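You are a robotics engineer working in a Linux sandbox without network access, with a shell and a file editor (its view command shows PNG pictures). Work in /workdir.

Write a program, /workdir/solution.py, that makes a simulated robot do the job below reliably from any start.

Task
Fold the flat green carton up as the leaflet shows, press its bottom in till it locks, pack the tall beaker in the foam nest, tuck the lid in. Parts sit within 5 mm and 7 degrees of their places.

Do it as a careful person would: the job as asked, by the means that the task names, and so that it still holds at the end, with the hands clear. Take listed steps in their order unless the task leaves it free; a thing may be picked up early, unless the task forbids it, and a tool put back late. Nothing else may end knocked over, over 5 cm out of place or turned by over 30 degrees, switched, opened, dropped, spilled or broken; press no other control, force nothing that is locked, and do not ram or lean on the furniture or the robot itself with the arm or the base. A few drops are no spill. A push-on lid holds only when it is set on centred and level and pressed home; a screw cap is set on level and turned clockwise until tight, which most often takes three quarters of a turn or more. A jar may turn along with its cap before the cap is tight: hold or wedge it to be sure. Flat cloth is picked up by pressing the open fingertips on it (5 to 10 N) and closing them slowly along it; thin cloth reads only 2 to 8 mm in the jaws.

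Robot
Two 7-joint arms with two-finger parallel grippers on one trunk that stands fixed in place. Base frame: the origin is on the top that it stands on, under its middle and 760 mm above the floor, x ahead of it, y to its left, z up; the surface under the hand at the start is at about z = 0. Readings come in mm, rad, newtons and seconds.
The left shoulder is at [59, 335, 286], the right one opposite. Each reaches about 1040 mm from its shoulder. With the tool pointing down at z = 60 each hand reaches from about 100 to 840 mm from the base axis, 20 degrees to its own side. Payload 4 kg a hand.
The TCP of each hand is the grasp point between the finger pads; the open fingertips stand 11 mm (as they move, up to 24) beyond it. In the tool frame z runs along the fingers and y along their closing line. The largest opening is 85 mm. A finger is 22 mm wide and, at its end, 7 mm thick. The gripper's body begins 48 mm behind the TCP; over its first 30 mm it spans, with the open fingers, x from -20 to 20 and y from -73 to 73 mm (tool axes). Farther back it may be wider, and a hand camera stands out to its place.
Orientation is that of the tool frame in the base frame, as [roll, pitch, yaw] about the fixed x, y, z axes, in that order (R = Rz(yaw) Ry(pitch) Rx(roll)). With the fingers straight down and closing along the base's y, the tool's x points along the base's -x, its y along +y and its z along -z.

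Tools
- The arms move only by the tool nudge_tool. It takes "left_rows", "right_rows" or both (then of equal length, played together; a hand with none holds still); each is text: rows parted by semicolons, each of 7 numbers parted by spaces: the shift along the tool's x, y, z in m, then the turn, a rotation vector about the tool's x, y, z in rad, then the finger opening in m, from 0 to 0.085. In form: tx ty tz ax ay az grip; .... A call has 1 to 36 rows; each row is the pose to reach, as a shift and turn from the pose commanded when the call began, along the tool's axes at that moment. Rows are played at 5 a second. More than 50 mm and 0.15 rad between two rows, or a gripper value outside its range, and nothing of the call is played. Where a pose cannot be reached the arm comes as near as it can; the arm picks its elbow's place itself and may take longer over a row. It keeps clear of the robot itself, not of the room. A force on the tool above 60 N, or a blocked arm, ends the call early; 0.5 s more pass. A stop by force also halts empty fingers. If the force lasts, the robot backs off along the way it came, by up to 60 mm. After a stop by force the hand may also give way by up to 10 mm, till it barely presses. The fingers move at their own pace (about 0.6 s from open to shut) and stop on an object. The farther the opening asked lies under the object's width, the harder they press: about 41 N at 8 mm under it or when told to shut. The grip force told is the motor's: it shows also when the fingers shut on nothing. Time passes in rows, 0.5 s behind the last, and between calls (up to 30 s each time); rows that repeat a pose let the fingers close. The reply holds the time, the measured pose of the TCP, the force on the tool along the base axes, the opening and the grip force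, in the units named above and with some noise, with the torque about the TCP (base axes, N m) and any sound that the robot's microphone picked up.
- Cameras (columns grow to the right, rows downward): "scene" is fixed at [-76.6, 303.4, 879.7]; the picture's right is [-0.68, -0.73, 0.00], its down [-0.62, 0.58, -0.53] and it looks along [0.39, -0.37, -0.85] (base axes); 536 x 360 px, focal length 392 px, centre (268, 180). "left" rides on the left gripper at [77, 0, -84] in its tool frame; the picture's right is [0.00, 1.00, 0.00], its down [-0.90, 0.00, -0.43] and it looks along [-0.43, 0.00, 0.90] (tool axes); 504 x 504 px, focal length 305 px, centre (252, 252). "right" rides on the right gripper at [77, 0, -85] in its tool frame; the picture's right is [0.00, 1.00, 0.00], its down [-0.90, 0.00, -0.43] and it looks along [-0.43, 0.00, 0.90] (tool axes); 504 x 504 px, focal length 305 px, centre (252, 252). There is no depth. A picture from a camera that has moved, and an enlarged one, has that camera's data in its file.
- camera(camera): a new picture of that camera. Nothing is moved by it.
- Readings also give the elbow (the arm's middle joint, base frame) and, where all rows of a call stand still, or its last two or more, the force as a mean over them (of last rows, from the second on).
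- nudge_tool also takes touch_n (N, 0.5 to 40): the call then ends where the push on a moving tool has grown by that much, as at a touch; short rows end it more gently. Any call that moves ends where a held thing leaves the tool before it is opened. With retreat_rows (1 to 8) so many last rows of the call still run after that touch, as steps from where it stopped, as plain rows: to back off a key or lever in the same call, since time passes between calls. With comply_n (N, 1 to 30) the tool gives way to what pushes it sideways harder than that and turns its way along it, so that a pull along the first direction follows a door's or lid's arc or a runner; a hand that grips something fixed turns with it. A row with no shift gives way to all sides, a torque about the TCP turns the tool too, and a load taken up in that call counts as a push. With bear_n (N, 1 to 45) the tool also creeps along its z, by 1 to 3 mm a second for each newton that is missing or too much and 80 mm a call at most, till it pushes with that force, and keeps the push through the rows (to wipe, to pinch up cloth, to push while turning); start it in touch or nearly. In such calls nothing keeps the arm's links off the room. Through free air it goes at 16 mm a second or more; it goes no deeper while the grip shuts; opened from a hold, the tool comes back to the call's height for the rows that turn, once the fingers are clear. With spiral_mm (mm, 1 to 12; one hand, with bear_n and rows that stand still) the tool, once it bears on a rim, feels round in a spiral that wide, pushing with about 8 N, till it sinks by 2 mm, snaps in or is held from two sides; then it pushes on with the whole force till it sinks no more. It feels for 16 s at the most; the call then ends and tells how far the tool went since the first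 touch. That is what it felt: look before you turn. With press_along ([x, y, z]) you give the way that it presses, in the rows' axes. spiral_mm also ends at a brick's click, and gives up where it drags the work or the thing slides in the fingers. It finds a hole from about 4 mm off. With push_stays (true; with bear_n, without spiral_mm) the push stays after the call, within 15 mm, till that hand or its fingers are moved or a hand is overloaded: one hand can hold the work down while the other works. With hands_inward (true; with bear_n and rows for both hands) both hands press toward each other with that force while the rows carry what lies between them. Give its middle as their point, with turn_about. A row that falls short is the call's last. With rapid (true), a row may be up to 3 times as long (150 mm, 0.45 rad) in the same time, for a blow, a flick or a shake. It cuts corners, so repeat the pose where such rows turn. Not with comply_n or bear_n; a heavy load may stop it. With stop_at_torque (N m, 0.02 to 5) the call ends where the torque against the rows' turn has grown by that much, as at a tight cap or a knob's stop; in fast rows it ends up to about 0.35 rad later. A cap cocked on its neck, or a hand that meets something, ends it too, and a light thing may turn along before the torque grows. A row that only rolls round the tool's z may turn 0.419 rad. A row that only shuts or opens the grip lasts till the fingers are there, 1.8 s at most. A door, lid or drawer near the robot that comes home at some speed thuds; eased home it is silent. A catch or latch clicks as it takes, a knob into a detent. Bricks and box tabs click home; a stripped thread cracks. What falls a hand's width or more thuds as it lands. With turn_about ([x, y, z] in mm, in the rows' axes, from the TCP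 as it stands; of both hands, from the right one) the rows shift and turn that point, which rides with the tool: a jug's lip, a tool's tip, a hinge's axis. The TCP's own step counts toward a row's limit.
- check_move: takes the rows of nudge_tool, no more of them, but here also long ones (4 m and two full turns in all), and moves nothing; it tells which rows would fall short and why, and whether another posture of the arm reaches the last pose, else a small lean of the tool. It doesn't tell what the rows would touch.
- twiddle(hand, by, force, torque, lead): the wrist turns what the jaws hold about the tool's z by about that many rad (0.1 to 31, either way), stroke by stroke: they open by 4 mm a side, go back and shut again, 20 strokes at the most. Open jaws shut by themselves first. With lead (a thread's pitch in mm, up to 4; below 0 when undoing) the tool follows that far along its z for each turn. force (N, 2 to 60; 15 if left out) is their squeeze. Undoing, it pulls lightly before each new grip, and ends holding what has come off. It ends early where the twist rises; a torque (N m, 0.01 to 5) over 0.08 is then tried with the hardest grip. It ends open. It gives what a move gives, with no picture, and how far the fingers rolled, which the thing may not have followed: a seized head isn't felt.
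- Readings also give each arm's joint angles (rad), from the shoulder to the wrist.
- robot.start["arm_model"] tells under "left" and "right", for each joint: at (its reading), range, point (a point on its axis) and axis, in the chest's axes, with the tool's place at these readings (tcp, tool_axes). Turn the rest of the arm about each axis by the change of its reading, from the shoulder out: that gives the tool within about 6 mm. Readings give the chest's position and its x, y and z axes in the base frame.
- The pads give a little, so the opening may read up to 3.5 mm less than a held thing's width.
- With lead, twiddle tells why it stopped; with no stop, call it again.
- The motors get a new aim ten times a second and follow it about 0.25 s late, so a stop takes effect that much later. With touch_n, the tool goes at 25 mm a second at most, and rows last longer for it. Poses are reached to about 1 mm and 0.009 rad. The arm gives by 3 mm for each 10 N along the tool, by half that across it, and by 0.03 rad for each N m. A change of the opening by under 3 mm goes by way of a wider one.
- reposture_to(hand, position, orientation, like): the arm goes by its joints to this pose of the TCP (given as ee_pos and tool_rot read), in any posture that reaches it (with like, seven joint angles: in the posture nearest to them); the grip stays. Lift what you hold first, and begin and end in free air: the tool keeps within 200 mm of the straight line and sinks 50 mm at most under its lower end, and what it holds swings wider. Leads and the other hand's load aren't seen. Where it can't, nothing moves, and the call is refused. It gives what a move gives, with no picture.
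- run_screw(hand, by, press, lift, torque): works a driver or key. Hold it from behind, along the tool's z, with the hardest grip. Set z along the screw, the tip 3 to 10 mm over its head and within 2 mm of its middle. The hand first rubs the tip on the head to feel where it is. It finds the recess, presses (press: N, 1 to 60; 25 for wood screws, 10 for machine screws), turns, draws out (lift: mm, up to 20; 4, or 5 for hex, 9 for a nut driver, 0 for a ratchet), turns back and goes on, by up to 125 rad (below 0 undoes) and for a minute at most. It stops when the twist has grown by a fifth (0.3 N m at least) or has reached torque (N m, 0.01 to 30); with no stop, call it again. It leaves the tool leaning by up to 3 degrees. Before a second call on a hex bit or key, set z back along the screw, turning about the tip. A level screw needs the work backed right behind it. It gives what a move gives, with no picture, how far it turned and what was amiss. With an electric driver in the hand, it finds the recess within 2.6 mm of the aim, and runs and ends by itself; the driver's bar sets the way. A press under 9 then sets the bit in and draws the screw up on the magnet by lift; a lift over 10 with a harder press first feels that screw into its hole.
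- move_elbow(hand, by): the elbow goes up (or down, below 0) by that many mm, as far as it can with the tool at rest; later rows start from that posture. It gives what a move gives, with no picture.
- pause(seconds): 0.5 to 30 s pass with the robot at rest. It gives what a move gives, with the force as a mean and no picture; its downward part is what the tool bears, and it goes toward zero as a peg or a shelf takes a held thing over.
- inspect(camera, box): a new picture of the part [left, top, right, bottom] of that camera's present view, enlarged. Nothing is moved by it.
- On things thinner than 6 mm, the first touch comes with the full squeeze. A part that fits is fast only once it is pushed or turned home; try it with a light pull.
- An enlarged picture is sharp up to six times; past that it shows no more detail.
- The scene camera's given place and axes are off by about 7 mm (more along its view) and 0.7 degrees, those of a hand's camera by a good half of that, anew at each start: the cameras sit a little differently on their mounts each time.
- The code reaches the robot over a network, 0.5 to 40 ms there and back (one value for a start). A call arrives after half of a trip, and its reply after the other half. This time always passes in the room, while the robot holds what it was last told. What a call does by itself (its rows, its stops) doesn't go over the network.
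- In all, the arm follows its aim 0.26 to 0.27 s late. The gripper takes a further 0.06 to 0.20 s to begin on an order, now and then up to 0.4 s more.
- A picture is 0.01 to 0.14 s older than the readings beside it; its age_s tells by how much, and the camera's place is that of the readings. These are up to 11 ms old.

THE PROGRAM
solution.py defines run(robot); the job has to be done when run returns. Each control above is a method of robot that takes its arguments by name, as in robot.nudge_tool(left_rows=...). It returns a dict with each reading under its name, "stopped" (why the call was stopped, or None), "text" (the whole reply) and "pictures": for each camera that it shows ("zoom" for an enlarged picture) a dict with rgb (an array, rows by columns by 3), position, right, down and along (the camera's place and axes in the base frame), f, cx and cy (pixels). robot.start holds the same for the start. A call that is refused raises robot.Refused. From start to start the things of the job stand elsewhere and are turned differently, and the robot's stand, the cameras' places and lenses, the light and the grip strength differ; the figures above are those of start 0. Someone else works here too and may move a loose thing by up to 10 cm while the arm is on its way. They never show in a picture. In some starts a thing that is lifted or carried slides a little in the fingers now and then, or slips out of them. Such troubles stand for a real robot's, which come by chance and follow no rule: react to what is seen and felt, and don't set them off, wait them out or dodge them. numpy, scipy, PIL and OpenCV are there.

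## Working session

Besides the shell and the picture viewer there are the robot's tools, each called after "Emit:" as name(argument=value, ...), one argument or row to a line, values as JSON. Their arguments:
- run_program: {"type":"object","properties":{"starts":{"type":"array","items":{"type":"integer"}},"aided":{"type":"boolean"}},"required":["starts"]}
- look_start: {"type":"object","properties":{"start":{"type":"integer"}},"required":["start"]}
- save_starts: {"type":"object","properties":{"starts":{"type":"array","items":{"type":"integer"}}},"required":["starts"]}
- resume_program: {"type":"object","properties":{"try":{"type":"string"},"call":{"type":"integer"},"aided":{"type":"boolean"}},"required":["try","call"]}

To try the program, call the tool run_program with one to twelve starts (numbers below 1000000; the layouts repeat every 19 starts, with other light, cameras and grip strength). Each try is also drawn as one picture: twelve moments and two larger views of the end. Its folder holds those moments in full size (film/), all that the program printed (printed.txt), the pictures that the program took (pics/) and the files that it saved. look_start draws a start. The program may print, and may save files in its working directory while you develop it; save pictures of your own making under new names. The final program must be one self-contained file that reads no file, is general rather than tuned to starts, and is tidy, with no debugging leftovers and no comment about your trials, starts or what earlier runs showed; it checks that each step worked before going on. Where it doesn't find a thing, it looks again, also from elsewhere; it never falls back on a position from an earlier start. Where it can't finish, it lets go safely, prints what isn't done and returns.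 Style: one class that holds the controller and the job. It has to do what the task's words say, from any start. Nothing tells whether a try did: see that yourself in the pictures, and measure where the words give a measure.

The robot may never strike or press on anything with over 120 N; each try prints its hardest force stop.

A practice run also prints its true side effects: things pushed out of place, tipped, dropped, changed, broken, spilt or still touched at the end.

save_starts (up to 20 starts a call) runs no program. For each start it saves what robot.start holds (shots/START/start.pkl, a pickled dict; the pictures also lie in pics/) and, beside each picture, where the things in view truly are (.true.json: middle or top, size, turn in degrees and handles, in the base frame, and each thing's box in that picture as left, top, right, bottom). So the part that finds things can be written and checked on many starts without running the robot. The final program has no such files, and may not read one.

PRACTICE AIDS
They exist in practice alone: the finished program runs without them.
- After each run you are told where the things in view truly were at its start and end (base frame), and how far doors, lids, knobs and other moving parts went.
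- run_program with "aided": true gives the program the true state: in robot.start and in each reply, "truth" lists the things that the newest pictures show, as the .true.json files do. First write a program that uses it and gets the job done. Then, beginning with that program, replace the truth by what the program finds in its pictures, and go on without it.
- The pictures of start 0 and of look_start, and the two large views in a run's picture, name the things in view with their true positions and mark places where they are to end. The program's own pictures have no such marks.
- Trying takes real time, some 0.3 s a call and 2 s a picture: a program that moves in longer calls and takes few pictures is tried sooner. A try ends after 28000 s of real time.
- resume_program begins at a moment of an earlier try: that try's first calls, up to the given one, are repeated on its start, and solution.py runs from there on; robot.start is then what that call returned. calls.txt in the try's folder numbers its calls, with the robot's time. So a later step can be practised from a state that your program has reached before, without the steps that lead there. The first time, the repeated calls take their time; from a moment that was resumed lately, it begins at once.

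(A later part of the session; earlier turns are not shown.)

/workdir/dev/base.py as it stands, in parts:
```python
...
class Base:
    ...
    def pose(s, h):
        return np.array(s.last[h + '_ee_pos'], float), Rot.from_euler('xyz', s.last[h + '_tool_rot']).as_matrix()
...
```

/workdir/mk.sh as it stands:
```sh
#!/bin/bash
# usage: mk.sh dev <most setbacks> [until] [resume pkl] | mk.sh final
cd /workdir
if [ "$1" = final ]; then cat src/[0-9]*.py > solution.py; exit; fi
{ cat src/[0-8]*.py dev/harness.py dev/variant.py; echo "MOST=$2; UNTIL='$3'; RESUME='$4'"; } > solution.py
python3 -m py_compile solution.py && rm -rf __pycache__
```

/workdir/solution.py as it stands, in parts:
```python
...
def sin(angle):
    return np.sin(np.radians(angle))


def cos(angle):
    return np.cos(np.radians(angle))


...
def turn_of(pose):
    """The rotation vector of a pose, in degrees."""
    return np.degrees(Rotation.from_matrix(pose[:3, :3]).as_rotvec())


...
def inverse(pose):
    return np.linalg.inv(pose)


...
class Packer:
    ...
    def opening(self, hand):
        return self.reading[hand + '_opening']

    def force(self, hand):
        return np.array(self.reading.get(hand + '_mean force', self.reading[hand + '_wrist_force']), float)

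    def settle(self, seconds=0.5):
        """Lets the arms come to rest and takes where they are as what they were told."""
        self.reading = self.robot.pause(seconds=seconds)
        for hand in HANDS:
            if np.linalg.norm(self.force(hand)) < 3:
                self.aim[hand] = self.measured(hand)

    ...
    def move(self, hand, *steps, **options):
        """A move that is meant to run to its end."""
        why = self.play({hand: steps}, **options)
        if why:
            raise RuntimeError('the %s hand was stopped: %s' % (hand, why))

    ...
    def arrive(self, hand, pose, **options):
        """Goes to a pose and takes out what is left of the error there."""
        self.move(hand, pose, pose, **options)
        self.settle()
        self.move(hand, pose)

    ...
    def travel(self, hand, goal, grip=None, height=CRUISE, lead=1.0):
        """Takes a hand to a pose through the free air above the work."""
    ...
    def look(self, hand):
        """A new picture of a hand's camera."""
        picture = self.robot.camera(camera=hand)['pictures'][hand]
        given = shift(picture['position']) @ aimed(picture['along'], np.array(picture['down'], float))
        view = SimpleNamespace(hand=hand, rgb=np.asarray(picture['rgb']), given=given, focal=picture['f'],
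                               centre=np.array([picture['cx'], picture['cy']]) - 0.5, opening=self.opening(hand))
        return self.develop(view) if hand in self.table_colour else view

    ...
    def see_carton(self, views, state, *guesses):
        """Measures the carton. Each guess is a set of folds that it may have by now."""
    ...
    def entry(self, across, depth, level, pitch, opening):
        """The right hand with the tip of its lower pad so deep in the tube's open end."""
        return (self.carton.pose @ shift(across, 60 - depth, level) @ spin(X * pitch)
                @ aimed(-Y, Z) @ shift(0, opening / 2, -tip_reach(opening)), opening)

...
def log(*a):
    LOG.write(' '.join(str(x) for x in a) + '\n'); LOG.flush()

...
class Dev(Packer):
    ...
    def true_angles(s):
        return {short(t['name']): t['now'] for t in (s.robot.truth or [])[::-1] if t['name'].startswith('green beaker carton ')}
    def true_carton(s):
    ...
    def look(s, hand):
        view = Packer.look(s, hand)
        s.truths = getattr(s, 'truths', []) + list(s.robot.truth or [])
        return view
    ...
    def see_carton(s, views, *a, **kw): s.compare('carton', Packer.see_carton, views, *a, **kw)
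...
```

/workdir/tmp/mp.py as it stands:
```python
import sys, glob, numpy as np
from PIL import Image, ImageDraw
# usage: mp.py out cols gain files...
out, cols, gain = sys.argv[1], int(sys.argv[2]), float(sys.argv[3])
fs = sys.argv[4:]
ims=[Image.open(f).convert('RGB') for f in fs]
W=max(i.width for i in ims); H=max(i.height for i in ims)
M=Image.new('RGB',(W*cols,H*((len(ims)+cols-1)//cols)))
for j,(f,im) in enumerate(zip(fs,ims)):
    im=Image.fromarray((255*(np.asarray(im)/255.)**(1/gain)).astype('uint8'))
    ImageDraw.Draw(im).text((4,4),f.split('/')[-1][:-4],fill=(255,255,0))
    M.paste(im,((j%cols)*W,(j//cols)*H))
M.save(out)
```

Emit:
run_program(
  starts=[5018,5028,5025,5026,5032,5021,5022],
  aided=true,
)

```text
start 5018: the program ran to its end; ended at 174 s after 110 calls; force stops 0; side effects: none; picture: runs/060_start5018/film.png
truly, at the start (base frame, mm): green beaker carton middle [291.0, 129.0, 0.0], turned 38.0 degrees; foam nest middle [257.0, -135.0, 32.0], turned 76.0 degrees; tall beaker middle [418.0, -169.0, 54.0], turned -132.0 degrees; tuck flap middle [607.0, 113.0, 235.0], turned to 63.0 degrees (shut 90.0, open 0.0); front wall middle [611.0, 113.0, 178.0], turned to 89.9 degrees (shut 0.0, open 90.0); tuck flap middle [622.0, -121.0, 270.0], turned to 78.0 degrees (shut 90.0, open 0.0); lid middle [660.0, 113.0, 242.0], turned to 87.2 degrees (shut 90.0, open -15.0); first dust flap middle [664.0, -156.0, 242.0], turned to 80.0 degrees (shut 90.0, open 0.0); tuck flap middle [620.0, -4.0, 267.0], turned to 87.0 degrees (shut 90.0, open 0.0); tuck flap middle [613.0, 117.0, 111.0], turned to 58.0 degrees (shut 90.0, open 0.0); other side wall middle [661.0, 167.0, 180.0], turned to 89.9 degrees (shut 0.0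, open 90.0); tuck flap middle [620.0, 235.0, 133.0], turned to 86.0 degrees (shut 90.0, open 0.0); lid middle [672.0, -122.0, 259.0], turned to 67.0 degrees (shut 90.0, open -15.0); front wall middle [618.0, -121.0, 178.0], turned to 90.0 degrees (shut 0.0, open 90.0); front wall middle [616.0, -4.0, 178.0], turned to 89.9 degrees (shut 0.0, open 90.0); side wall middle [667.0, -176.0, 179.0], turned to 90.0 degrees (shut 0.0, open 90.0)
truly, at the end (base frame, mm): green beaker carton middle [355.0, -55.0, 34.0], turned 154.0 degrees; foam nest middle [256.0, -127.0, 38.0], turned 75.0 degrees; tall beaker middle [418.0, -169.0, 54.0], turned -132.0 degrees; tuck flap middle [622.0, -121.0, 270.0], turned to 78.0 degrees (shut 90.0, open 0.0); first dust flap middle [664.0, -156.0, 242.0], turned to 80.0 degrees (shut 90.0, open 0.0); lid middle [672.0, -122.0, 259.0], turned to 67.0 degrees (shut 90.0, open -15.0); tuck flap middle [618.0, 351.0, 141.0], turned to 87.0 degrees (shut 90.0, open 0.0); green beaker carton tuck flap middle [285.0, -200.0, 83.0], turned to -0.2 degrees (shut 90.0, open 0.0); front wall middle [618.0, -121.0, 178.0], turned to 90.0 degrees (shut 0.0, open 90.0); lid middle [660.0, 113.0, 242.0], turned to 87.2 degrees (shut 90.0, open -15.0); side wall middle [667.0, -176.0, 179.0], turned to 90.0 degrees (shut 0.0, open 90.0); tuck flap middle [620.0, -4.0, 267.0], turned to 87.0 degrees (shut 90.0, open 0.0); front wall middle [611.0, 113.0, 178.0], turned to 89.9 degrees (shut 0.0, open 90.0); green beaker carton lid middle [310.0, -149.0, 66.0], turned to -2.1 degrees (shut 90.0, open 0.0); green beaker carton second dust flap middle [327.0, -121.0, 71.0], turned to -0.2 degrees (shut 90.0, open 0.0); white foam pad middle [778.0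, 341.0, 336.0], turned -90.0 degrees
truly, parts that move: tuck flap turns from 90 (shut) to 0 (open) degrees: 63 at the start, 63 to 63 on the way, 63 at the end; front wall turns from 0 (shut) to 90 (open) degrees: 89.9 at the start, 89.9 to 89.9 on the way, 89.9 at the end; tuck flap turns from 90 (shut) to 0 (open) degrees: 78 at the start, 78 to 78 on the way, 78 at the end; lid turns from 90 (shut) to -15 (open) degrees: 87.2 at the start, 87.2 to 87.2 on the way, 87.2 at the end; first dust flap turns from 90 (shut) to 0 (open) degrees: 80 at the start, 80 to 88.5 on the way, 80 at the end; tuck flap turns from 90 (shut) to 0 (open) degrees: 87 at the start, 87 to 87 on the way, 87 at the end; tuck flap turns from 90 (shut) to 0 (open) degrees: 58 at the start, 58 to 58 on the way, 58 at the end; other side wall turns from 0 (shut) to 90 (open) degrees: 89.9 at the start, 89.9 to 90 on the way, 89.9 at the end
open tube: the carton is not seen where it was
open tube: the carton is not seen where it was
survey: the carton is not seen on the table
survey: the carton is not seen on the table

start 5028: the program ran to its end; ended at 439 s after 236 calls; force stops 0; side effects: none; picture: runs/060_start5028/film.png
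truly, at the start (base frame, mm): green beaker carton middle [367.0, 103.0, 0.0], turned 138.0 degrees; foam nest middle [214.0, -166.0, 32.0], turned 139.0 degrees; tall beaker middle [393.0, -141.0, 54.0], turned -90.0 degrees; tuck flap middle [607.0, 113.0, 235.0], turned to 63.0 degrees (shut 90.0, open 0.0); boxed beaker leaflet middle [585.0, -353.0, 124.0], turned -90.0 degrees; tuck flap middle [622.0, -121.0, 270.0], turned to 78.0 degrees (shut 90.0, open 0.0); front wall middle [618.0, -121.0, 178.0], turned to 90.0 degrees (shut 0.0, open 90.0); first dust flap middle [664.0, -156.0, 242.0], turned to 80.0 degrees (shut 90.0, open 0.0); side wall middle [667.0, -176.0, 179.0], turned to 90.0 degrees (shut 0.0, open 90.0); front wall middle [611.0, 113.0, 178.0], turned to 89.9 degrees (shut 0.0, open 90.0); second dust flap middle [658.0, 147.0, 239.0], turned to 88.5 degrees (shut 90.0, open 0.0); lid middle [660.0, 113.0, 242.0], turned to 87.2 degrees (shut 90.0, open -15.0); tuck flap middle [612.0, -115.0, 111.0], turned to 58.0 degrees (shut 90.0, open 0.0); lid middle [672.0, -122.0, 259.0], turned to 67.0 degrees (shut 90.0, open -15.0); tuck flap middle [620.0, 235.0, 133.0], turned to 86.0 degrees (shut 90.0, open 0.0); other side wall middle [661.0, 167.0, 180.0], turned to 89.9 degrees (shut 0.0, open 90.0)
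truly, at the end (base frame, mm): green beaker carton lid middle [386.0, 181.0, 120.0], turned to 90.0 degrees (shut 90.0, open 0.0); green beaker carton first dust flap middle [351.0, 186.0, 119.0], turned to 89.7 degrees (shut 90.0, open 0.0); green beaker carton tuck flap middle [388.0, 228.0, 110.0], turned to 99.0 degrees (shut 90.0, open 0.0); tuck flap middle [607.0, 113.0, 235.0], turned to 63.0 degrees (shut 90.0, open 0.0); green beaker carton front wall middle [387.0, 230.0, 58.0], turned to 89.3 degrees (shut 90.0, open 4.0); green beaker carton side wall middle [331.0, 184.0, 59.0], turned to 89.3 degrees (shut 90.0, open 4.0); green beaker carton other side wall middle [440.0, 178.0, 59.0], turned to 89.3 degrees (shut 90.0, open 4.0); front wall middle [611.0, 113.0, 178.0], turned to 89.9 degrees (shut 0.0, open 90.0); tuck flap middle [620.0, 235.0, 133.0], turned to 86.0 degrees (shut 90.0, open 0.0); lid middle [660.0, 113.0, 242.0], turned to 87.2 degrees (shut 90.0, open -15.0); green beaker carton notched bottom flap middle [386.0, 201.0, 3.0], turned to 89.8 degrees (shut 90.0, open 0.0); tuck flap middle [618.0, 351.0, 141.0], turned to 87.0 degrees (shut 90.0, open 0.0); gift carton blank middle [400.0, 375.0, 38.0], turned -90.0 degrees; tuck flap middle [620.0, -4.0, 267.0], turned to 87.0 degrees (shut 90.0, open 0.0); tuck flap middle [613.0, 117.0, 111.0], turned to 58.0 degrees (shut 90.0, open 0.0); bottom tongue flap middle [315.0, 374.0, 40.0], turned to -3.5 degrees (shut 90.0, open 0.0)
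truly, parts that move: tuck flap turns from 90 (shut) to 0 (open) degrees: 63 at the start, 63 to 63 on the way, 63 at the end; tuck flap turns from 90 (shut) to 0 (open) degrees: 78 at the start, 78 to 78 on the way, 78 at the end; front wall turns from 0 (shut) to 90 (open) degrees: 90 at the start, 90 to 90 on the way, 90 at the end; first dust flap turns from 90 (shut) to 0 (open) degrees: 80 at the start, 80 to 88.5 on the way, 80 at the end; side wall turns from 0 (shut) to 90 (open) degrees: 90 at the start, 90 to 90 on the way, 90 at the end; front wall turns from 0 (shut) to 90 (open) degrees: 89.9 at the start, 89.9 to 89.9 on the way, 89.9 at the end; second dust flap turns from 90 (shut) to 0 (open) degrees: 88.5 at the start, 80 to 88.5 on the way, 80 at the end; lid turns from 90 (shut) to -15 (open) degrees: 87.2 at the start, 87.2 to 87.2 on the way, 87.2 at the end

start 5025: the program ran to its end; ended at 438 s after 235 calls; force stops 0; side effects: none; picture: runs/060_start5025/film.png
truly, at the start (base frame, mm): green beaker carton middle [264.0, 116.0, 0.0], turned -21.0 degrees; foam nest middle [228.0, -182.0, 32.0], turned 119.0 degrees; tall beaker middle [340.0, -157.0, 54.0], turned 87.0 degrees; tuck flap middle [622.0, -121.0, 270.0], turned to 78.0 degrees (shut 90.0, open 0.0); tuck flap middle [607.0, 113.0, 235.0], turned to 63.0 degrees (shut 90.0, open 0.0); first dust flap middle [664.0, -156.0, 242.0], turned to 80.0 degrees (shut 90.0, open 0.0); front wall middle [618.0, -121.0, 178.0], turned to 90.0 degrees (shut 0.0, open 90.0); front wall middle [611.0, 113.0, 178.0], turned to 89.9 degrees (shut 0.0, open 90.0); side wall middle [667.0, -176.0, 179.0], turned to 90.0 degrees (shut 0.0, open 90.0);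 lid middle [672.0, -122.0, 259.0], turned to 67.0 degrees (shut 90.0, open -15.0); lid middle [660.0, 113.0, 242.0], turned to 87.2 degrees (shut 90.0, open -15.0); tuck flap middle [612.0, -115.0, 111.0], turned to 58.0 degrees (shut 90.0, open 0.0); second dust flap middle [666.0, -87.0, 242.0], turned to 80.0 degrees (shut 90.0, open 0.0); tuck flap middle [620.0, -4.0, 267.0], turned to 87.0 degrees (shut 90.0, open 0.0); notched bottom flap middle [648.0, -121.0, 123.0], turned to 89.8 degrees (shut 90.0, open 0.0); tuck flap middle [613.0, 117.0, 111.0], turned to 58.0 degrees (shut 90.0, open 0.0)
truly, at the end (base frame, mm): green beaker carton lid middle [390.0, 184.0, 120.0], turned to 90.0 degrees (shut 90.0, open 0.0); green beaker carton first dust flap middle [355.0, 189.0, 119.0], turned to 89.7 degrees (shut 90.0, open 0.0); green beaker carton tuck flap middle [392.0, 232.0, 110.0], turned to 97.0 degrees (shut 90.0, open 0.0); tuck flap middle [607.0, 113.0, 235.0], turned to 63.0 degrees (shut 90.0, open 0.0); green beaker carton front wall middle [391.0, 234.0, 58.0], turned to 89.3 degrees (shut 90.0, open 4.0); green beaker carton side wall middle [334.0, 187.0, 59.0], turned to 89.3 degrees (shut 90.0, open 4.0); front wall middle [611.0, 113.0, 178.0], turned to 89.9 degrees (shut 0.0, open 90.0); tuck flap middle [620.0, 235.0, 133.0], turned to 86.0 degrees (shut 90.0, open 0.0); lid middle [660.0, 113.0, 242.0], turned to 87.2 degrees (shut 90.0, open -15.0); other side wall middle [661.0, 167.0, 180.0], turned to 89.9 degrees (shut 0.0, open 90.0); tuck flap middle [618.0, 351.0, 141.0], turned to 87.0 degrees (shut 90.0, open 0.0); green beaker carton notched bottom flap middle [389.0, 204.0, 3.0], turned to 89.8 degrees (shut 90.0, open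 0.0); gift carton blank middle [400.0, 375.0, 38.0], turned -90.0 degrees; tuck flap middle [613.0, 117.0, 111.0], turned to 58.0 degrees (shut 90.0, open 0.0); tuck flap middle [620.0, -4.0, 267.0], turned to 87.0 degrees (shut 90.0, open 0.0); gift carton blank middle [373.0, 368.0, 30.0], turned -98.0 degrees
truly, parts that move: tuck flap turns from 90 (shut) to 0 (open) degrees: 78 at the start, 78 to 78 on the way, 78 at the end; tuck flap turns from 90 (shut) to 0 (open) degrees: 63 at the start, 63 to 63 on the way, 63 at the end; first dust flap turns from 90 (shut) to 0 (open) degrees: 80 at the start, 80 to 88.5 on the way, 80 at the end; front wall turns from 0 (shut) to 90 (open) degrees: 90 at the start, 90 to 90 on the way, 90 at the end; front wall turns from 0 (shut) to 90 (open) degrees: 89.9 at the start, 89.9 to 89.9 on the way, 89.9 at the end; side wall turns from 0 (shut) to 90 (open) degrees: 90 at the start, 89.9 to 90 on the way, 90 at the end; lid turns from 90 (shut) to -15 (open) degrees: 67 at the start, 67 to 67 on the way, 67 at the end; lid turns from 90 (shut) to -15 (open) degrees: 87.2 at the start, 87.2 to 87.2 on the way, 87.2 at the end

start 5026: the program ran to its end; ended at 471 s after 256 calls; force stops 0; side effects: none; picture: runs/060_start5026/film.png
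truly, at the start (base frame, mm): green beaker carton middle [201.0, 145.0, 0.0], turned -161.0 degrees; foam nest middle [212.0, -129.0, 32.0], turned -85.0 degrees; tall beaker middle [326.0, -71.0, 54.0], turned -164.0 degrees; tuck flap middle [572.0, -71.0, 270.0], turned to 78.0 degrees (shut 90.0, open 0.0); tuck flap middle [557.0, 163.0, 235.0], turned to 63.0 degrees (shut 90.0, open 0.0); first dust flap middle [615.0, -106.0, 242.0], turned to 80.0 degrees (shut 90.0, open 0.0); front wall middle [568.0, -71.0, 178.0], turned to 90.0 degrees (shut 0.0, open 90.0); lid middle [622.0, -72.0, 259.0], turned to 67.0 degrees (shut 90.0, open -15.0); second dust flap middle [616.0, -37.0, 242.0], turned to 80.0 degrees (shut 90.0, open 0.0); front wall middle [561.0, 163.0, 178.0], turned to 89.9 degrees (shut 0.0, open 90.0); tuck flap middle [570.0, 46.0, 267.0], turned to 87.0 degrees (shut 90.0, open 0.0); side wall middle [617.0, -126.0, 179.0], turned to 90.0 degrees (shut 0.0, open 90.0); second dust flap middle [608.0, 197.0, 239.0], turned to 88.5 degrees (shut 90.0, open 0.0); lid middle [610.0, 163.0, 242.0], turned to 87.2 degrees (shut 90.0, open -15.0); first dust flap middle [612.0, 11.0, 242.0], turned to 80.0 degrees (shut 90.0, open 0.0); tuck flap middle [562.0, -65.0, 111.0], turned to 58.0 degrees (shut 90.0, open 0.0)
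truly, at the end (base frame, mm): green beaker carton lid middle [385.0, 221.0, 120.0], turned to 90.0 degrees (shut 90.0, open 0.0); green beaker carton first dust flap middle [350.0, 226.0, 119.0], turned to 89.7 degrees (shut 90.0, open 0.0); green beaker carton tuck flap middle [386.0, 269.0, 110.0], turned to 97.0 degrees (shut 90.0, open 0.0); tuck flap middle [557.0, 163.0, 235.0], turned to 63.0 degrees (shut 90.0, open 0.0); front wall middle [561.0, 163.0, 178.0], turned to 89.9 degrees (shut 0.0, open 90.0); lid middle [610.0, 163.0, 242.0], turned to 87.2 degrees (shut 90.0, open -15.0); tuck flap middle [570.0, 285.0, 133.0], turned to 86.0 degrees (shut 90.0, open 0.0); green beaker carton front wall middle [385.0, 271.0, 58.0], turned to 89.3 degrees (shut 90.0, open 4.0); other side wall middle [611.0, 218.0, 180.0], turned to 89.9 degrees (shut 0.0, open 90.0); tuck flap middle [570.0, 46.0, 267.0], turned to 87.0 degrees (shut 90.0, open 0.0); tuck flap middle [563.0, 168.0, 111.0], turned to 58.0 degrees (shut 90.0, open 0.0); tuck flap middle [568.0, 401.0, 141.0], turned to 87.0 degrees (shut 90.0, open 0.0); second dust flap middle [613.0, 81.0, 242.0], turned to 80.0 degrees (shut 90.0, open 0.0); lid middle [620.0, 283.0, 131.0], turned to 76.5 degrees (shut 90.0, open -15.0); notched bottom flap middle [591.0, 164.0, 122.0], turned to 89.9 degrees (shut 90.0, open 0.0); second dust flap middle [616.0, 318.0, 121.0], turned to 84.5 degrees (shut 90.0, open 0.0)
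truly, parts that move: tuck flap turns from 90 (shut) to 0 (open) degrees: 78 at the start, 78 to 78 on the way, 78 at the end; tuck flap turns from 90 (shut) to 0 (open) degrees: 63 at the start, 63 to 63 on the way, 63 at the end; first dust flap turns from 90 (shut) to 0 (open) degrees: 80 at the start, 80 to 80 on the way, 80 at the end; front wall turns from 0 (shut) to 90 (open) degrees: 90 at the start, 90 to 90 on the way, 90 at the end; lid turns from 90 (shut) to -15 (open) degrees: 67 at the start, 67 to 67 on the way, 67 at the end; second dust flap turns from 90 (shut) to 0 (open) degrees: 80 at the start, 80 to 80 on the way, 80 at the end; front wall turns from 0 (shut) to 90 (open) degrees: 89.9 at the start, 89.9 to 89.9 on the way, 89.9 at the end; tuck flap turns from 90 (shut) to 0 (open) degrees: 87 at the start, 87 to 87 on the way, 87 at the end

start 5032: the program ran to its end; ended at 466 s after 250 calls; force stops 0; side effects: none; picture: runs/060_start5032/film.png
truly, at the start (base frame, mm): green beaker carton middle [205.0, 151.0, 0.0], turned -2.0 degrees; foam nest middle [202.0, -112.0, 32.0], turned 101.0 degrees; tall beaker middle [303.0, -68.0, 54.0], turned -70.0 degrees; tuck flap middle [572.0, -71.0, 270.0], turned to 78.0 degrees (shut 90.0, open 0.0); front wall middle [568.0, -71.0, 178.0], turned to 90.0 degrees (shut 0.0, open 90.0); tuck flap middle [557.0, 163.0, 235.0], turned to 63.0 degrees (shut 90.0, open 0.0); first dust flap middle [614.0, -106.0, 242.0], turned to 80.0 degrees (shut 90.0, open 0.0); lid middle [622.0, -72.0, 259.0], turned to 67.0 degrees (shut 90.0, open -15.0); second dust flap middle [616.0, -37.0, 242.0], turned to 80.0 degrees (shut 90.0, open 0.0); tuck flap middle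 [570.0, 46.0, 267.0], turned to 87.0 degrees (shut 90.0, open 0.0); first dust flap middle [612.0, 11.0, 242.0], turned to 80.0 degrees (shut 90.0, open 0.0); front wall middle [561.0, 163.0, 178.0], turned to 89.9 degrees (shut 0.0, open 90.0); side wall middle [617.0, -126.0, 179.0], turned to 90.0 degrees (shut 0.0, open 90.0); second dust flap middle [608.0, 197.0, 239.0], turned to 88.5 degrees (shut 90.0, open 0.0); lid middle [610.0, 163.0, 242.0], turned to 87.2 degrees (shut 90.0, open -15.0); front wall middle [566.0, 46.0, 178.0], turned to 89.9 degrees (shut 0.0, open 90.0)
truly, at the end (base frame, mm): green beaker carton middle [382.0, 164.0, 60.0], turned 176.0 degrees; green beaker carton lid middle [386.0, 213.0, 120.0], turned to 90.0 degrees (shut 90.0, open 0.0); tuck flap middle [557.0, 163.0, 235.0], turned to 63.0 degrees (shut 90.0, open 0.0); green beaker carton first dust flap middle [351.0, 219.0, 119.0], turned to 89.7 degrees (shut 90.0, open 0.0); green beaker carton tuck flap middle [389.0, 260.0, 110.0], turned to 98.4 degrees (shut 90.0, open 0.0); front wall middle [561.0, 163.0, 178.0], turned to 89.9 degrees (shut 0.0, open 90.0); lid middle [610.0, 163.0, 242.0], turned to 87.2 degrees (shut 90.0, open -15.0); tuck flap middle [570.0, 285.0, 133.0], turned to 86.0 degrees (shut 90.0, open 0.0); green beaker carton front wall middle [388.0, 263.0, 58.0], turned to 89.3 degrees (shut 90.0, open 4.0); other side wall middle [611.0, 217.0, 180.0], turned to 89.9 degrees (shut 0.0, open 90.0); green beaker carton side wall middle [331.0, 217.0, 59.0], turned to 89.3 degrees (shut 90.0, open 4.0); green beaker carton other side wall middle [440.0, 209.0, 59.0], turned to 89.3 degrees (shut 90.0, open 4.0); tuck flap middle [570.0, 46.0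, 267.0], turned to 87.0 degrees (shut 90.0, open 0.0); tuck flap middle [563.0, 167.0, 111.0], turned to 58.0 degrees (shut 90.0, open 0.0); second dust flap middle [613.0, 81.0, 242.0], turned to 80.0 degrees (shut 90.0, open 0.0); notched bottom flap middle [591.0, 163.0, 122.0], turned to 89.9 degrees (shut 90.0, open 0.0)
truly, parts that move: tuck flap turns from 90 (shut) to 0 (open) degrees: 78 at the start, 78 to 78 on the way, 78 at the end; front wall turns from 0 (shut) to 90 (open) degrees: 90 at the start, 90 to 90 on the way, 90 at the end; tuck flap turns from 90 (shut) to 0 (open) degrees: 63 at the start, 63 to 63 on the way, 63 at the end; first dust flap turns from 90 (shut) to 0 (open) degrees: 80 at the start, 80 to 80 on the way, 80 at the end; lid turns from 90 (shut) to -15 (open) degrees: 67 at the start, 67 to 67 on the way, 67 at the end; second dust flap turns from 90 (shut) to 0 (open) degrees: 80 at the start, 80 to 80 on the way, 80 at the end; tuck flap turns from 90 (shut) to 0 (open) degrees: 87 at the start, 87 to 87 on the way, 87 at the end; first dust flap turns from 90 (shut) to 0 (open) degrees: 80 at the start, 80 to 80 on the way, 80 at the end

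start 5021: the program ran to its end; ended at 482 s after 262 calls; force stops 0; side effects: none; picture: runs/060_start5021/film.png
truly, at the start (base frame, mm): green beaker carton middle [228.0, 299.0, 0.0], turned -160.0 degrees; foam nest middle [166.0, -10.0, 31.0], turned 175.0 degrees; tall beaker middle [323.0, 46.0, 54.0], turned -111.0 degrees; tuck flap middle [569.0, 551.0, 141.0], turned to 87.0 degrees (shut 90.0, open 0.0); lid middle [618.0, 549.0, 135.0], turned to 72.0 degrees (shut 90.0, open -15.0); second dust flap middle [614.0, 584.0, 121.0], turned to 82.0 degrees (shut 90.0, open 0.0); first dust flap middle [611.0, 515.0, 121.0], turned to 82.0 degrees (shut 90.0, open 0.0); tuck flap middle [570.0, 435.0, 133.0], turned to 86.0 degrees (shut 90.0, open 0.0); second dust flap middle [616.0, 468.0, 121.0], turned to 84.5 degrees (shut 90.0, open 0.0); front wall middle [566.0, 551.0, 58.0], turned to 90.0 degrees (shut 0.0, open 90.0); lid middle [620.0, 433.0, 131.0], turned to 76.5 degrees (shut 90.0, open -15.0); tuck flap middle [572.0, 79.0, 270.0], turned to 78.0 degrees (shut 90.0, open 0.0); lid middle [459.0, 576.0, 32.0], turned to 6.8 degrees (shut 90.0, open -15.0); lid middle [456.0, 586.0, 30.0], turned to 6.2 degrees (shut 90.0, open -15.0); other side wall middle [618.0, 604.0, 59.0], turned to 90.0 degrees (shut 0.0, open 90.0); lid middle [446.0, 568.0, 27.0], turned to 5.6 degrees (shut 90.0, open -15.0)
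truly, at the end (base frame, mm): green beaker carton middle [384.0, 162.0, 60.0], turned 178.0 degrees; tuck flap middle [570.0, 196.0, 267.0], turned to 87.0 degrees (shut 90.0, open 0.0); green beaker carton lid middle [386.0, 212.0, 120.0], turned to 90.0 degrees (shut 90.0, open 0.0); green beaker carton first dust flap middle [351.0, 217.0, 119.0], turned to 89.7 degrees (shut 90.0, open 0.0); green beaker carton tuck flap middle [388.0, 259.0, 110.0], turned to 96.9 degrees (shut 90.0, open 0.0); front wall middle [561.0, 313.0, 178.0], turned to 89.9 degrees (shut 0.0, open 90.0); front wall middle [566.0, 196.0, 178.0], turned to 89.9 degrees (shut 0.0, open 90.0); lid middle [619.0, 196.0, 258.0], turned to 68.5 degrees (shut 90.0, open -15.0); first dust flap middle [613.0, 161.0, 242.0], turned to 80.0 degrees (shut 90.0, open 0.0); tuck flap middle [572.0, 79.0, 270.0], turned to 78.0 degrees (shut 90.0, open 0.0); green beaker carton front wall middle [387.0, 261.0, 58.0], turned to 89.3 degrees (shut 90.0, open 4.0); other side wall middle [616.0, 251.0, 179.0], turned to 89.9 degrees (shut 0.0, open 90.0); green beaker carton side wall middle [331.0, 214.0, 59.0], turned to 89.3 degrees (shut 90.0, open 4.0); green beaker carton other side wall middle [440.0, 210.0, 59.0], turned to 89.3 degrees (shut 90.0, open 4.0); second dust flap middle [616.0, 113.0, 242.0], turned to 80.0 degrees (shut 90.0, open 0.0); tuck flap middle [562.0, 202.0, 111.0], turned to 58.0 degrees (shut 90.0, open 0.0)
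truly, parts that move: tuck flap turns from 90 (shut) to 0 (open) degrees: 87 at the start, 87 to 87 on the way, 87 at the end; lid turns from 90 (shut) to -15 (open) degrees: 72 at the start, 72 to 72 on the way, 72 at the end; second dust flap turns from 90 (shut) to 0 (open) degrees: 82 at the start, 82 to 82 on the way, 82 at the end; first dust flap turns from 90 (shut) to 0 (open) degrees: 82 at the start, 80 to 84.5 on the way, 80 at the end; tuck flap turns from 90 (shut) to 0 (open) degrees: 86 at the start, 86 to 86 on the way, 86 at the end; second dust flap turns from 90 (shut) to 0 (open) degrees: 84.5 at the start, 84.5 to 84.5 on the way, 84.5 at the end; front wall turns from 0 (shut) to 90 (open) degrees: 90 at the start, 89.9 to 90 on the way, 89.9 at the end; lid turns from 90 (shut) to -15 (open) degrees: 76.5 at the start, 76.5 to 76.5 on the way, 76.5 at the end
open tube: blinded

start 5022: the program ran to its end; ended at 76 s after 40 calls; force stops 0; side effects: none; picture: runs/060_start5022/film.png
truly, at the start (base frame, mm): green beaker carton middle [350.0, 368.0, 0.0], turned -94.0 degrees; foam nest middle [226.0, 38.0, 32.0], turned -139.0 degrees; tall beaker middle [389.0, 11.0, 54.0], turned 137.0 degrees; second hooked bottom flap middle [323.0, 553.0, 38.0], turned to 3.6 degrees (shut 90.0, open 0.0); bottom tongue flap middle [315.0, 574.0, 40.0], turned to -3.5 degrees (shut 90.0, open 0.0); second hooked bottom flap middle [320.0, 561.0, 35.0], turned to 3.2 degrees (shut 90.0, open 0.0); bottom tongue flap middle [312.0, 581.0, 37.0], turned to -3.7 degrees (shut 90.0, open 0.0); second hooked bottom flap middle [309.0, 557.0, 31.0], turned to 2.5 degrees (shut 90.0, open 0.0); bottom tongue flap middle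 [302.0, 578.0, 34.0], turned to -3.7 degrees (shut 90.0, open 0.0); second hooked bottom flap middle [293.0, 558.0, 29.0], turned to 3.7 degrees (shut 90.0, open 0.0); gift carton blank middle [400.0, 575.0, 38.0], turned -90.0 degrees; gift carton blank middle [373.0, 568.0, 30.0], turned -98.0 degrees; gift carton blank middle [387.0, 573.0, 33.0], turned -93.0 degrees; gift carton blank middle [371.0, 569.0, 27.0], turned -98.0 degrees; second hooked bottom flap middle [291.0, 560.0, 26.0], turned to 3.5 degrees (shut 90.0, open 0.0); bottom tongue flap middle [289.0, 580.0, 31.0], turned to -3.5 degrees (shut 90.0, open 0.0)
truly, at the end (base frame, mm): green beaker carton middle [425.0, 277.0, 1.0], turned 175.0 degrees; foam nest middle [226.0, 38.0, 32.0], turned -139.0 degrees; tall beaker middle [389.0, 11.0, 54.0], turned 137.0 degrees; green beaker carton notched bottom flap middle [335.0, 371.0, 7.0], turned to 4.1 degrees (shut 90.0, open 0.0); green beaker carton bottom tongue flap middle [431.0, 362.0, 1.0], turned to 0.0 degrees (shut 90.0, open 0.0); green beaker carton second hooked bottom flap middle [452.0, 353.0, 5.0], turned to 0.0 degrees (shut 90.0, open 0.0); green beaker carton front wall middle [328.0, 286.0, 9.0], turned to 4.0 degrees (shut 90.0, open 4.0); green beaker carton side wall middle [323.0, 285.0, 4.0], turned to 4.0 degrees (shut 90.0, open 4.0); green beaker carton other side wall middle [430.0, 277.0, 6.0], turned to 4.0 degrees (shut 90.0, open 4.0); second hooked bottom flap middle [323.0, 553.0, 38.0], turned to 3.6 degrees (shut 90.0, open 0.0); lid middle [465.0, 524.0, 12.0], turned to 2.4 degrees (shut 90.0, open -15.0); gift carton blank middle [360.0, 554.0, 15.0], turned -106.0 degrees; gift carton blank middle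 [362.0, 556.0, 12.0], turned -106.0 degrees; second hooked bottom flap middle [309.0, 557.0, 31.0], turned to 2.5 degrees (shut 90.0, open 0.0); gift carton blank middle [373.0, 568.0, 30.0], turned -98.0 degrees; green beaker carton first dust flap middle [314.0, 206.0, 4.0], turned to 0.0 degrees (shut 90.0, open 0.0)
truly, parts that move: second hooked bottom flap turns from 90 (shut) to 0 (open) degrees: 3.6 at the start, 3.6 to 3.6 on the way, 3.6 at the end; bottom tongue flap turns from 90 (shut) to 0 (open) degrees: -3.5 at the start, -3.5 to -3.5 on the way, -3.5 at the end; second hooked bottom flap turns from 90 (shut) to 0 (open) degrees: 3.2 at the start, 3.2 to 3.2 on the way, 3.2 at the end; bottom tongue flap turns from 90 (shut) to 0 (open) degrees: -3.7 at the start, -3.7 to -3.7 on the way, -3.7 at the end; second hooked bottom flap turns from 90 (shut) to 0 (open) degrees: 2.5 at the start, 2.5 to 2.5 on the way, 2.5 at the end; bottom tongue flap turns from 90 (shut) to 0 (open) degrees: -3.7 at the start, -3.7 to -3.7 on the way, -3.7 at the end; second hooked bottom flap turns from 90 (shut) to 0 (open) degrees: 3.7 at the start, 3.7 to 3.7 on the way, 3.7 at the end; second hooked bottom flap turns from 90 (shut) to 0 (open) degrees: 3.5 at the start, 3.5 to 3.5 on the way, 3.5 at the end
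Not done: fold the carton and lock its bottom; put the nest in; put the beaker in; tuck the lid in.
```

```bash
cd /workdir; for d in runs/060_*; do echo "$d $(tail -1 $d/log.txt)"; awk '/^[a-z_]+ call/{s=$1} /ELBOW/{printf "%s:%s %s%s %s; ", substr(s,1,9), $2, substr($3,1,1), $5,$6} /leant|SETBACK|Trace/{print s, $0}' $d/log.txt | cut -c1-500; echo; done
```

```text
runs/060_start5018 UNFINISHED 174.4
open_tube SETBACK c54 the carton is not seen where it was
open_tube SETBACK c66 the carton is not seen where it was
survey SETBACK c86 the carton is not seen on the table
survey SETBACK c107 the carton is not seen on the table

runs/060_start5021 FINISHED 482.4
open_tube SETBACK c64 blinded

runs/060_start5022 UNFINISHED 75.5

runs/060_start5025 FINISHED 438.2
fold_bott:58 n460 620]; fold_bott:72 n462 611]; fold_bott:88 n458 613]; fold_bott:102 n452 613]; 

runs/060_start5026 FINISHED 470.7
fold_bott:80 n459 606]; fold_bott:96 n456 612]; fold_bott:110 n451 610]; bend_tuck:200 n462 483]; 

runs/060_start5028 FINISHED 439.2
fold_bott:73 n452 608]; 

runs/060_start5032 FINISHED 466.3
fold_bott:58 n462 634]; fold_bott:70 n450 627]; fold_bott:72 n476 608]; fold_bott:82 n454 612]; fold_bott:86 n454 602]; fold_bott:88 n469 608]; fold_bott:102 n465 604]; bend_tuck:193 n511 471]; bend_tuck:194 m483 477]; 
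```

```bash
cd /workdir; cut -c1-230 runs/060_start5018/log.txt | sed -E 's/  +/ /g' | sed -n 5,24p; P=runs/060_start5018/pics; ls $P | grep png | sed -n 12,22p | tr '\n' ' '; python3 tmp/mp.py tmp/a.png 3 1.4 $(ls $P/*.png | sed -n 14,19p)
```

```text
pick_carton call 21 t 19.2
 plan (array([0., 0., 0.]), 1, -8)
 see c26 cart lying 0.95/90 moved [-0. -0. 0.] err [-0.7 -0.7 0.5] [-0. -0. 0.]
 JUMP carton (31, [291.0, 129.0, 0.0], 39.0, 0) (32, [296.0, 125.0, 41.0], 39.0, 13) nudge_tool
 after c36 t64 hook1=-3 lid=-3 notched=16 tube=9 ([515.0, -51.0, 381.0], 175.0, 13) F [-0.1 0. 0.6] [ 0.6 0.4 -0.2] op 26.2 70.1
open_tube call 36 t 63.7
 see c42 cart lifted 0.95/318 0.91/288 0.33/42 moved [ -0. 1. -17.] err [ 0.6 -1. -0.1] [-0. 0. -0.] tube=10
 see c54 cart shared 0.11/1 0.15/2 0.16/2 0.13/1 moved [0. 0. 0.] err [-23.1 -2. 0.8] [ 1. 5. 11.] tube=10(43) hook1=0(-5) dust1=-2(-36)
SETBACK c54 the carton is not seen where it was
 fail nest beaker c54 t92 dust1=-36 hook1=-5 lid=-7 notched=14 tube=43 ([458.0, -40.0, 324.0], 166.0, 16) F [-6.8 -2. -2.5] [6.8 1.8 2. ] op 27.6 2.7 ('nest', [257.0, -135.0, 32.0], 0) ('beaker', [418.0, -169.0, 54.0], 0)
 after c54 t92 dust1=-36 hook1=-5 lid=-7 notched=14 tube=43 ([458.0, -40.0, 324.0], 166.0, 16) F [-6.8 -2. -2.5] [6.8 1.8 2. ] op 27.6 2.7
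recover call 54 t 91.7
 call 56 nudge_tool ['stopped in row 8 (left hand): the held thing left the tool; the commanded pose is now the measured one']
 call 58 reposture_to []
 after c59 t104 dust1=-31 hook1=-4 lid=-7 tube=69 ([443.0, -315.0, 305.0], -77.0, 83) F [0.2 0.1 0.2] [ 0.2 0.3 -0.3] op 15.3 17.6
open_tube call 59 t 104.1
 see c66 cart lifted 0.02/0 0.02/0 0.01/0 0.02/0 0.02/0 0.01/0 moved [0. 0. 0.] err [119.5 -53.2 -35. ] [-32. 67. 36.] tube=10(50) notched=17(-1) dust1=-2(-28)
SETBACK c66 the carton is not seen where it was
 fail nest beaker c66 t114 dust1=-28 hook1=-4 lid=-6 tube=50 ([406.0, -187.0, 266.0], 111.0, 72) F [-0.2 -0.1 0.2] [-0. -0.1 -0.6] op 15.3 69.6 ('nest', [257.0, -135.0, 32.0], 0) ('beaker', [418.0, -169.0, 54.0], 0)
 after c66 t114 dust1=-28 hook1=-4 lid=-6 tube=50 ([406.0, -187.0, 266.0], 111.0, 72) F [-0.2 -0.1 0.2] [-0. -0.1 -0.6] op 15.3 69.6
031_left.png 047_right.png 051_right.png 066_left.png 067_right.png 079_right.png 082_right.png 090_left.png 091_right.png 095_left.png 096_right.png 
```

View /workdir/tmp/a.png

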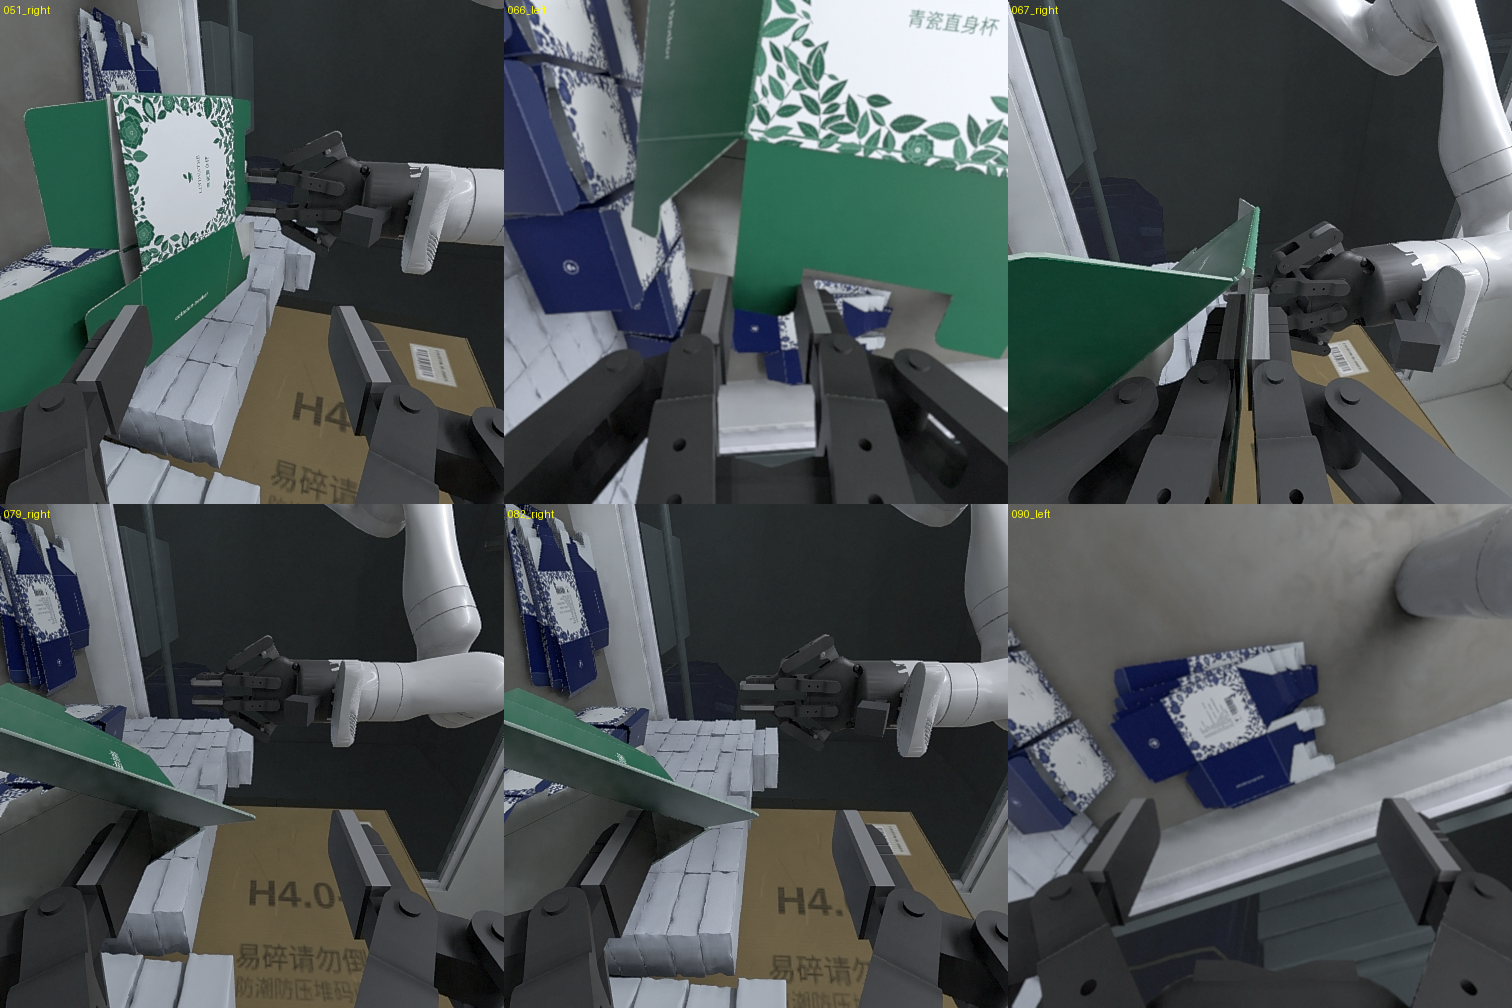

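```bash
cd /workdir; grep -h -A2 "^open_tube" runs/04[1-7]*/log.txt runs/05[129]*/log.txt runs/060*/log.txt | grep -E "held|shared" | sed -E 's/.*moved \[([^]]*)\].*/\1/' | tr -s ' ' | awk '{printf "%d,%d ", $1,$2}'; echo; grep -h -B1 "^open_tube" runs/059*/log.txt runs/060*/log.txt | grep -o "notched=[-0-9]*" | tr '\n' ' '
cat > dev/exp.py <<'EOF'

def probe(s, tag):
    s.look('right')
    d = inverse(s.carton.pose) @ s.true_carton(); a = s.true_angles()
    log('  P', tag, 'd', d[:3, 3].round(), turn_of(d).round(), 'tube %.0f dust %.0f notch %.0f' % (a.get('tube', -99), a.get('dust1', -99), a.get('notched', -99)), 'F', s.carton.pose[:3, :3].T @ s.force('right'), s.opening('left'), s.opening('right'))
def open_tube(self):
    self.travel('right', *self.entry(-30, -85, 90, 16, 70), height=480)
    self.settle()
    views = [self.look('right')]
    self.move('right', self.entry(-30, -70, 25, 16, 70), speed=25)
    self.settle()
    self.see_carton(views + [self.look('right')], 'lifted')
    self.move('right', self.entry(-30, -35, 20, 35, 36), speed=20)
    self.arrive('right', self.entry(-30, -10, 3, 35, 36)[0], speed=10)
    self.move('right', self.entry(-30, 0, -5, 35, 36), self.entry(-30, 26, -21, 35, 36), speed=5)
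    probe(self, 'pry')
    self.move('right', *(self.entry(-30, 32 * cos(pitch), -2.5 - 32 * sin(pitch), pitch, 8 + 40 * sin(pitch))
                         for pitch in (28, 21, 14, 7, 0)), speed=5, turn=3.6)
    probe(self, 'level')
    for across, depth in PATH:
        self.move('right', self.entry(across, depth, -2.5, 0, 6), speed=7)
        probe(self, (across, depth))
    raise KeyboardInterrupt
Dev.open_tube = open_tube
EOF
./mk.sh dev 1 fold_bottom 060_start5018/ckpt_036_open_tube.pkl; cat dev/exp.py >> solution.py; echo "PATH=[(-30,42),(-30,51),(-30,60),(-15,60),(0,60),(10,60),(20,60),(30,60),(38,60),(45,60)]" >> solution.py
```

```text
3,0 3,0 3,-1 3,0 4,-1 3,0 5,0 5,3 4,0 3,-1 4,0 4,1 4,0 3,0 2,-1 4,1 3,0 4,-1 4,0 2,-1 3,-2 4,0 4,1 4,0 3,-1 4,0 3,-3 4,0 4,0 4,1 3,0 4,0 3,-1 4,0 2,-3 4,0 4,0 1,-1 4,1 5,1 4,0 4,-2 4,0 4,1 5,1 3,1 3,-1 3,0 3,0 3,0 3,1 3,-1 4,1 4,0 5,1 3,0 0,0 4,-1 3,0 4,0 3,0 4,-1 
notched=19 notched=20 notched=17 notched=16 notched=21 notched=14 notched=20 notched=20 notched=18 
```

Emit:
resume_program(
  try="060_start5018",
  call=36,
  aided=true,
)

```text
start 5018: the program ran to its end; ended at 88 s after 34 calls; force stops 0; side effects: beaker carton yoke is still touched; beaker carton side r is still touched; picture: runs/061_start5018/film.png
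truly, at the start (base frame, mm): green beaker carton middle [291.0, 129.0, 0.0], turned 38.0 degrees; foam nest middle [257.0, -135.0, 32.0], turned 76.0 degrees; tall beaker middle [418.0, -169.0, 54.0], turned -132.0 degrees; tuck flap middle [607.0, 113.0, 235.0], turned to 63.0 degrees (shut 90.0, open 0.0); front wall middle [611.0, 113.0, 178.0], turned to 89.9 degrees (shut 0.0, open 90.0); tuck flap middle [622.0, -121.0, 270.0], turned to 78.0 degrees (shut 90.0, open 0.0); lid middle [660.0, 113.0, 242.0], turned to 87.2 degrees (shut 90.0, open -15.0); first dust flap middle [664.0, -156.0, 242.0], turned to 80.0 degrees (shut 90.0, open 0.0); tuck flap middle [620.0, -4.0, 267.0], turned to 87.0 degrees (shut 90.0, open 0.0); tuck flap middle [613.0, 117.0, 111.0], turned to 58.0 degrees (shut 90.0, open 0.0); other side wall middle [661.0, 167.0, 180.0], turned to 89.9 degrees (shut 0.0, open 90.0); tuck flap middle [620.0, 235.0, 133.0], turned to 86.0 degrees (shut 90.0, open 0.0); lid middle [672.0, -122.0, 259.0], turned to 67.0 degrees (shut 90.0, open -15.0); front wall middle [618.0, -121.0, 178.0], turned to 90.0 degrees (shut 0.0, open 90.0); front wall middle [616.0, -4.0, 178.0], turned to 89.9 degrees (shut 0.0, open 90.0); side wall middle [667.0, -176.0, 179.0], turned to 90.0 degrees (shut 0.0, open 90.0)
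truly, at the end (base frame, mm): green beaker carton middle [419.0, -9.0, 309.0], turned 174.0 degrees; foam nest middle [257.0, -135.0, 32.0], turned 76.0 degrees; tall beaker middle [418.0, -169.0, 54.0], turned -132.0 degrees; green beaker carton front wall middle [415.0, -42.0, 402.0], turned to 89.1 degrees (shut 90.0, open 4.0); green beaker carton notched bottom flap middle [423.0, 39.0, 415.0], turned to 33.6 degrees (shut 90.0, open 0.0); green beaker carton side wall middle [363.0, -20.0, 356.0], turned to 89.1 degrees (shut 90.0, open 4.0); green beaker carton second hooked bottom flap middle [479.0, 46.0, 367.0], turned to 0.0 degrees (shut 90.0, open 0.0); green beaker carton first dust flap middle [348.0, -94.0, 332.0], turned to -18.3 degrees (shut 90.0, open 0.0); green beaker carton bottom tongue flap middle [427.0, 70.0, 339.0], turned to -0.1 degrees (shut 90.0, open 0.0); green beaker carton other side wall middle [471.0, -31.0, 355.0], turned to 89.1 degrees (shut 90.0, open 4.0); green beaker carton first hooked bottom flap middle [370.0, 57.0, 368.0], turned to -1.4 degrees (shut 90.0, open 0.0); green beaker carton second dust flap middle [463.0, -107.0, 330.0], turned to 0.1 degrees (shut 90.0, open 0.0); green beaker carton lid middle [408.0, -109.0, 267.0], turned to -5.5 degrees (shut 90.0, open 0.0); tuck flap middle [607.0, 113.0, 235.0], turned to 63.0 degrees (shut 90.0, open 0.0); lid middle [660.0, 113.0, 242.0], turned to 87.2 degrees (shut 90.0, open -15.0); first dust flap middle [662.0, -39.0, 242.0], turned to 80.0 degrees (shut 90.0, open 0.0)
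truly, parts that move: tuck flap turns from 90 (shut) to 0 (open) degrees: 63 at the start, 63 to 63 on the way, 63 at the end; front wall turns from 0 (shut) to 90 (open) degrees: 89.9 at the start, 89.9 to 89.9 on the way, 89.9 at the end; tuck flap turns from 90 (shut) to 0 (open) degrees: 78 at the start, 78 to 78 on the way, 78 at the end; lid turns from 90 (shut) to -15 (open) degrees: 87.2 at the start, 87.2 to 87.2 on the way, 87.2 at the end; first dust flap turns from 90 (shut) to 0 (open) degrees: 80 at the start, 80 to 80 on the way, 80 at the end; tuck flap turns from 90 (shut) to 0 (open) degrees: 87 at the start, 87 to 87 on the way, 87 at the end; tuck flap turns from 90 (shut) to 0 (open) degrees: 58 at the start, 58 to 58 on the way, 58 at the end; other side wall turns from 0 (shut) to 90 (open) degrees: 89.9 at the start, 89.9 to 90 on the way, 90 at the end
```

```bash
cd /workdir; sed -E 's/  +/ /g' runs/061_*/log.txt | cut -c1-170
```

```text
open_tube call 36 t 63.7
 see c42 cart lifted 0.95/310 moved [ -0. 1. -17.] err [ 0.6 -0.9 -0.2] [-0. 0. -0.]
 P pry d [-1. 2. -3.] [-1. 0. 0.] tube 16 dust -1 notch 16 F [0.1 0.5 0.3] 26.2 36.2
 P level d [-2. 2. -2.] [-0. 0. 1.] tube 16 dust -33 notch 15 F [ 1. 0.1 -0.5] 26.2 7.5
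 P (-30, 42) d [-3. 1. -2.] [-1. 0. 1.] tube 19 dust -37 notch 17 F [ 0.3 2.6 -1.5] 26.2 7.5
 P (-30, 51) d [-3. -3. 0.] [-5. -1. 1.] tube 19 dust -42 notch 26 F [ 1.7 4.7 -1.8] 26.2 7.5
 P (-30, 60) d [-4. -7. 4.] [-9. -0. 2.] tube 20 dust -35 notch 38 F [ 1.1 6.3 -1.6] 26.2 7.5
 P (-15, 60) d [-2. -4. 5.] [-6. 0. 1.] tube 32 dust -25 notch 35 F [ 0.4 0.7 -0.6] 26.2 7.2
 P (0, 60) d [-2. -3. 4.] [-7. 0. 1.] tube 39 dust -22 notch 36 F [-0.4 -0.3 0.7] 26.2 7.2
 P (10, 60) d [-1. -3. 4.] [-8. 0. 1.] tube 45 dust -20 notch 36 F [0.1 0.2 0. ] 26.2 7.2
 P (20, 60) d [-1. -4. 4.] [-7. 0. 1.] tube 56 dust -18 notch 36 F [-1. -0.6 0.1] 26.2 7.2
 P (30, 60) d [-1. -4. 4.] [-7. -0. 1.] tube 73 dust -18 notch 36 F [-1.2 -0.4 0.7] 26.2 7.2
 P (38, 60) d [-1. -3. 4.] [-7. -0. 1.] tube 89 dust -18 notch 35 F [-1.2 -0.5 -0.4] 26.2 7.2
 P (45, 60) d [ 4. -3. 3.] [-7. -0. -1.] tube 89 dust -18 notch 34 F [-2.9 -1.3 0.3] 26.2 7.2
 end nest beaker c70 t88 dust1=-18 lid=-6 notched=34 tube=89 ([419.0, -9.0, 309.0], 174.0, 20) F [-2.7 -0.6 -0.3] [3. 0.9 0.6] op 26.2 7.2 ('nest', [257.0, -135.0, 32.0],
UNFINISHED 88.0
```

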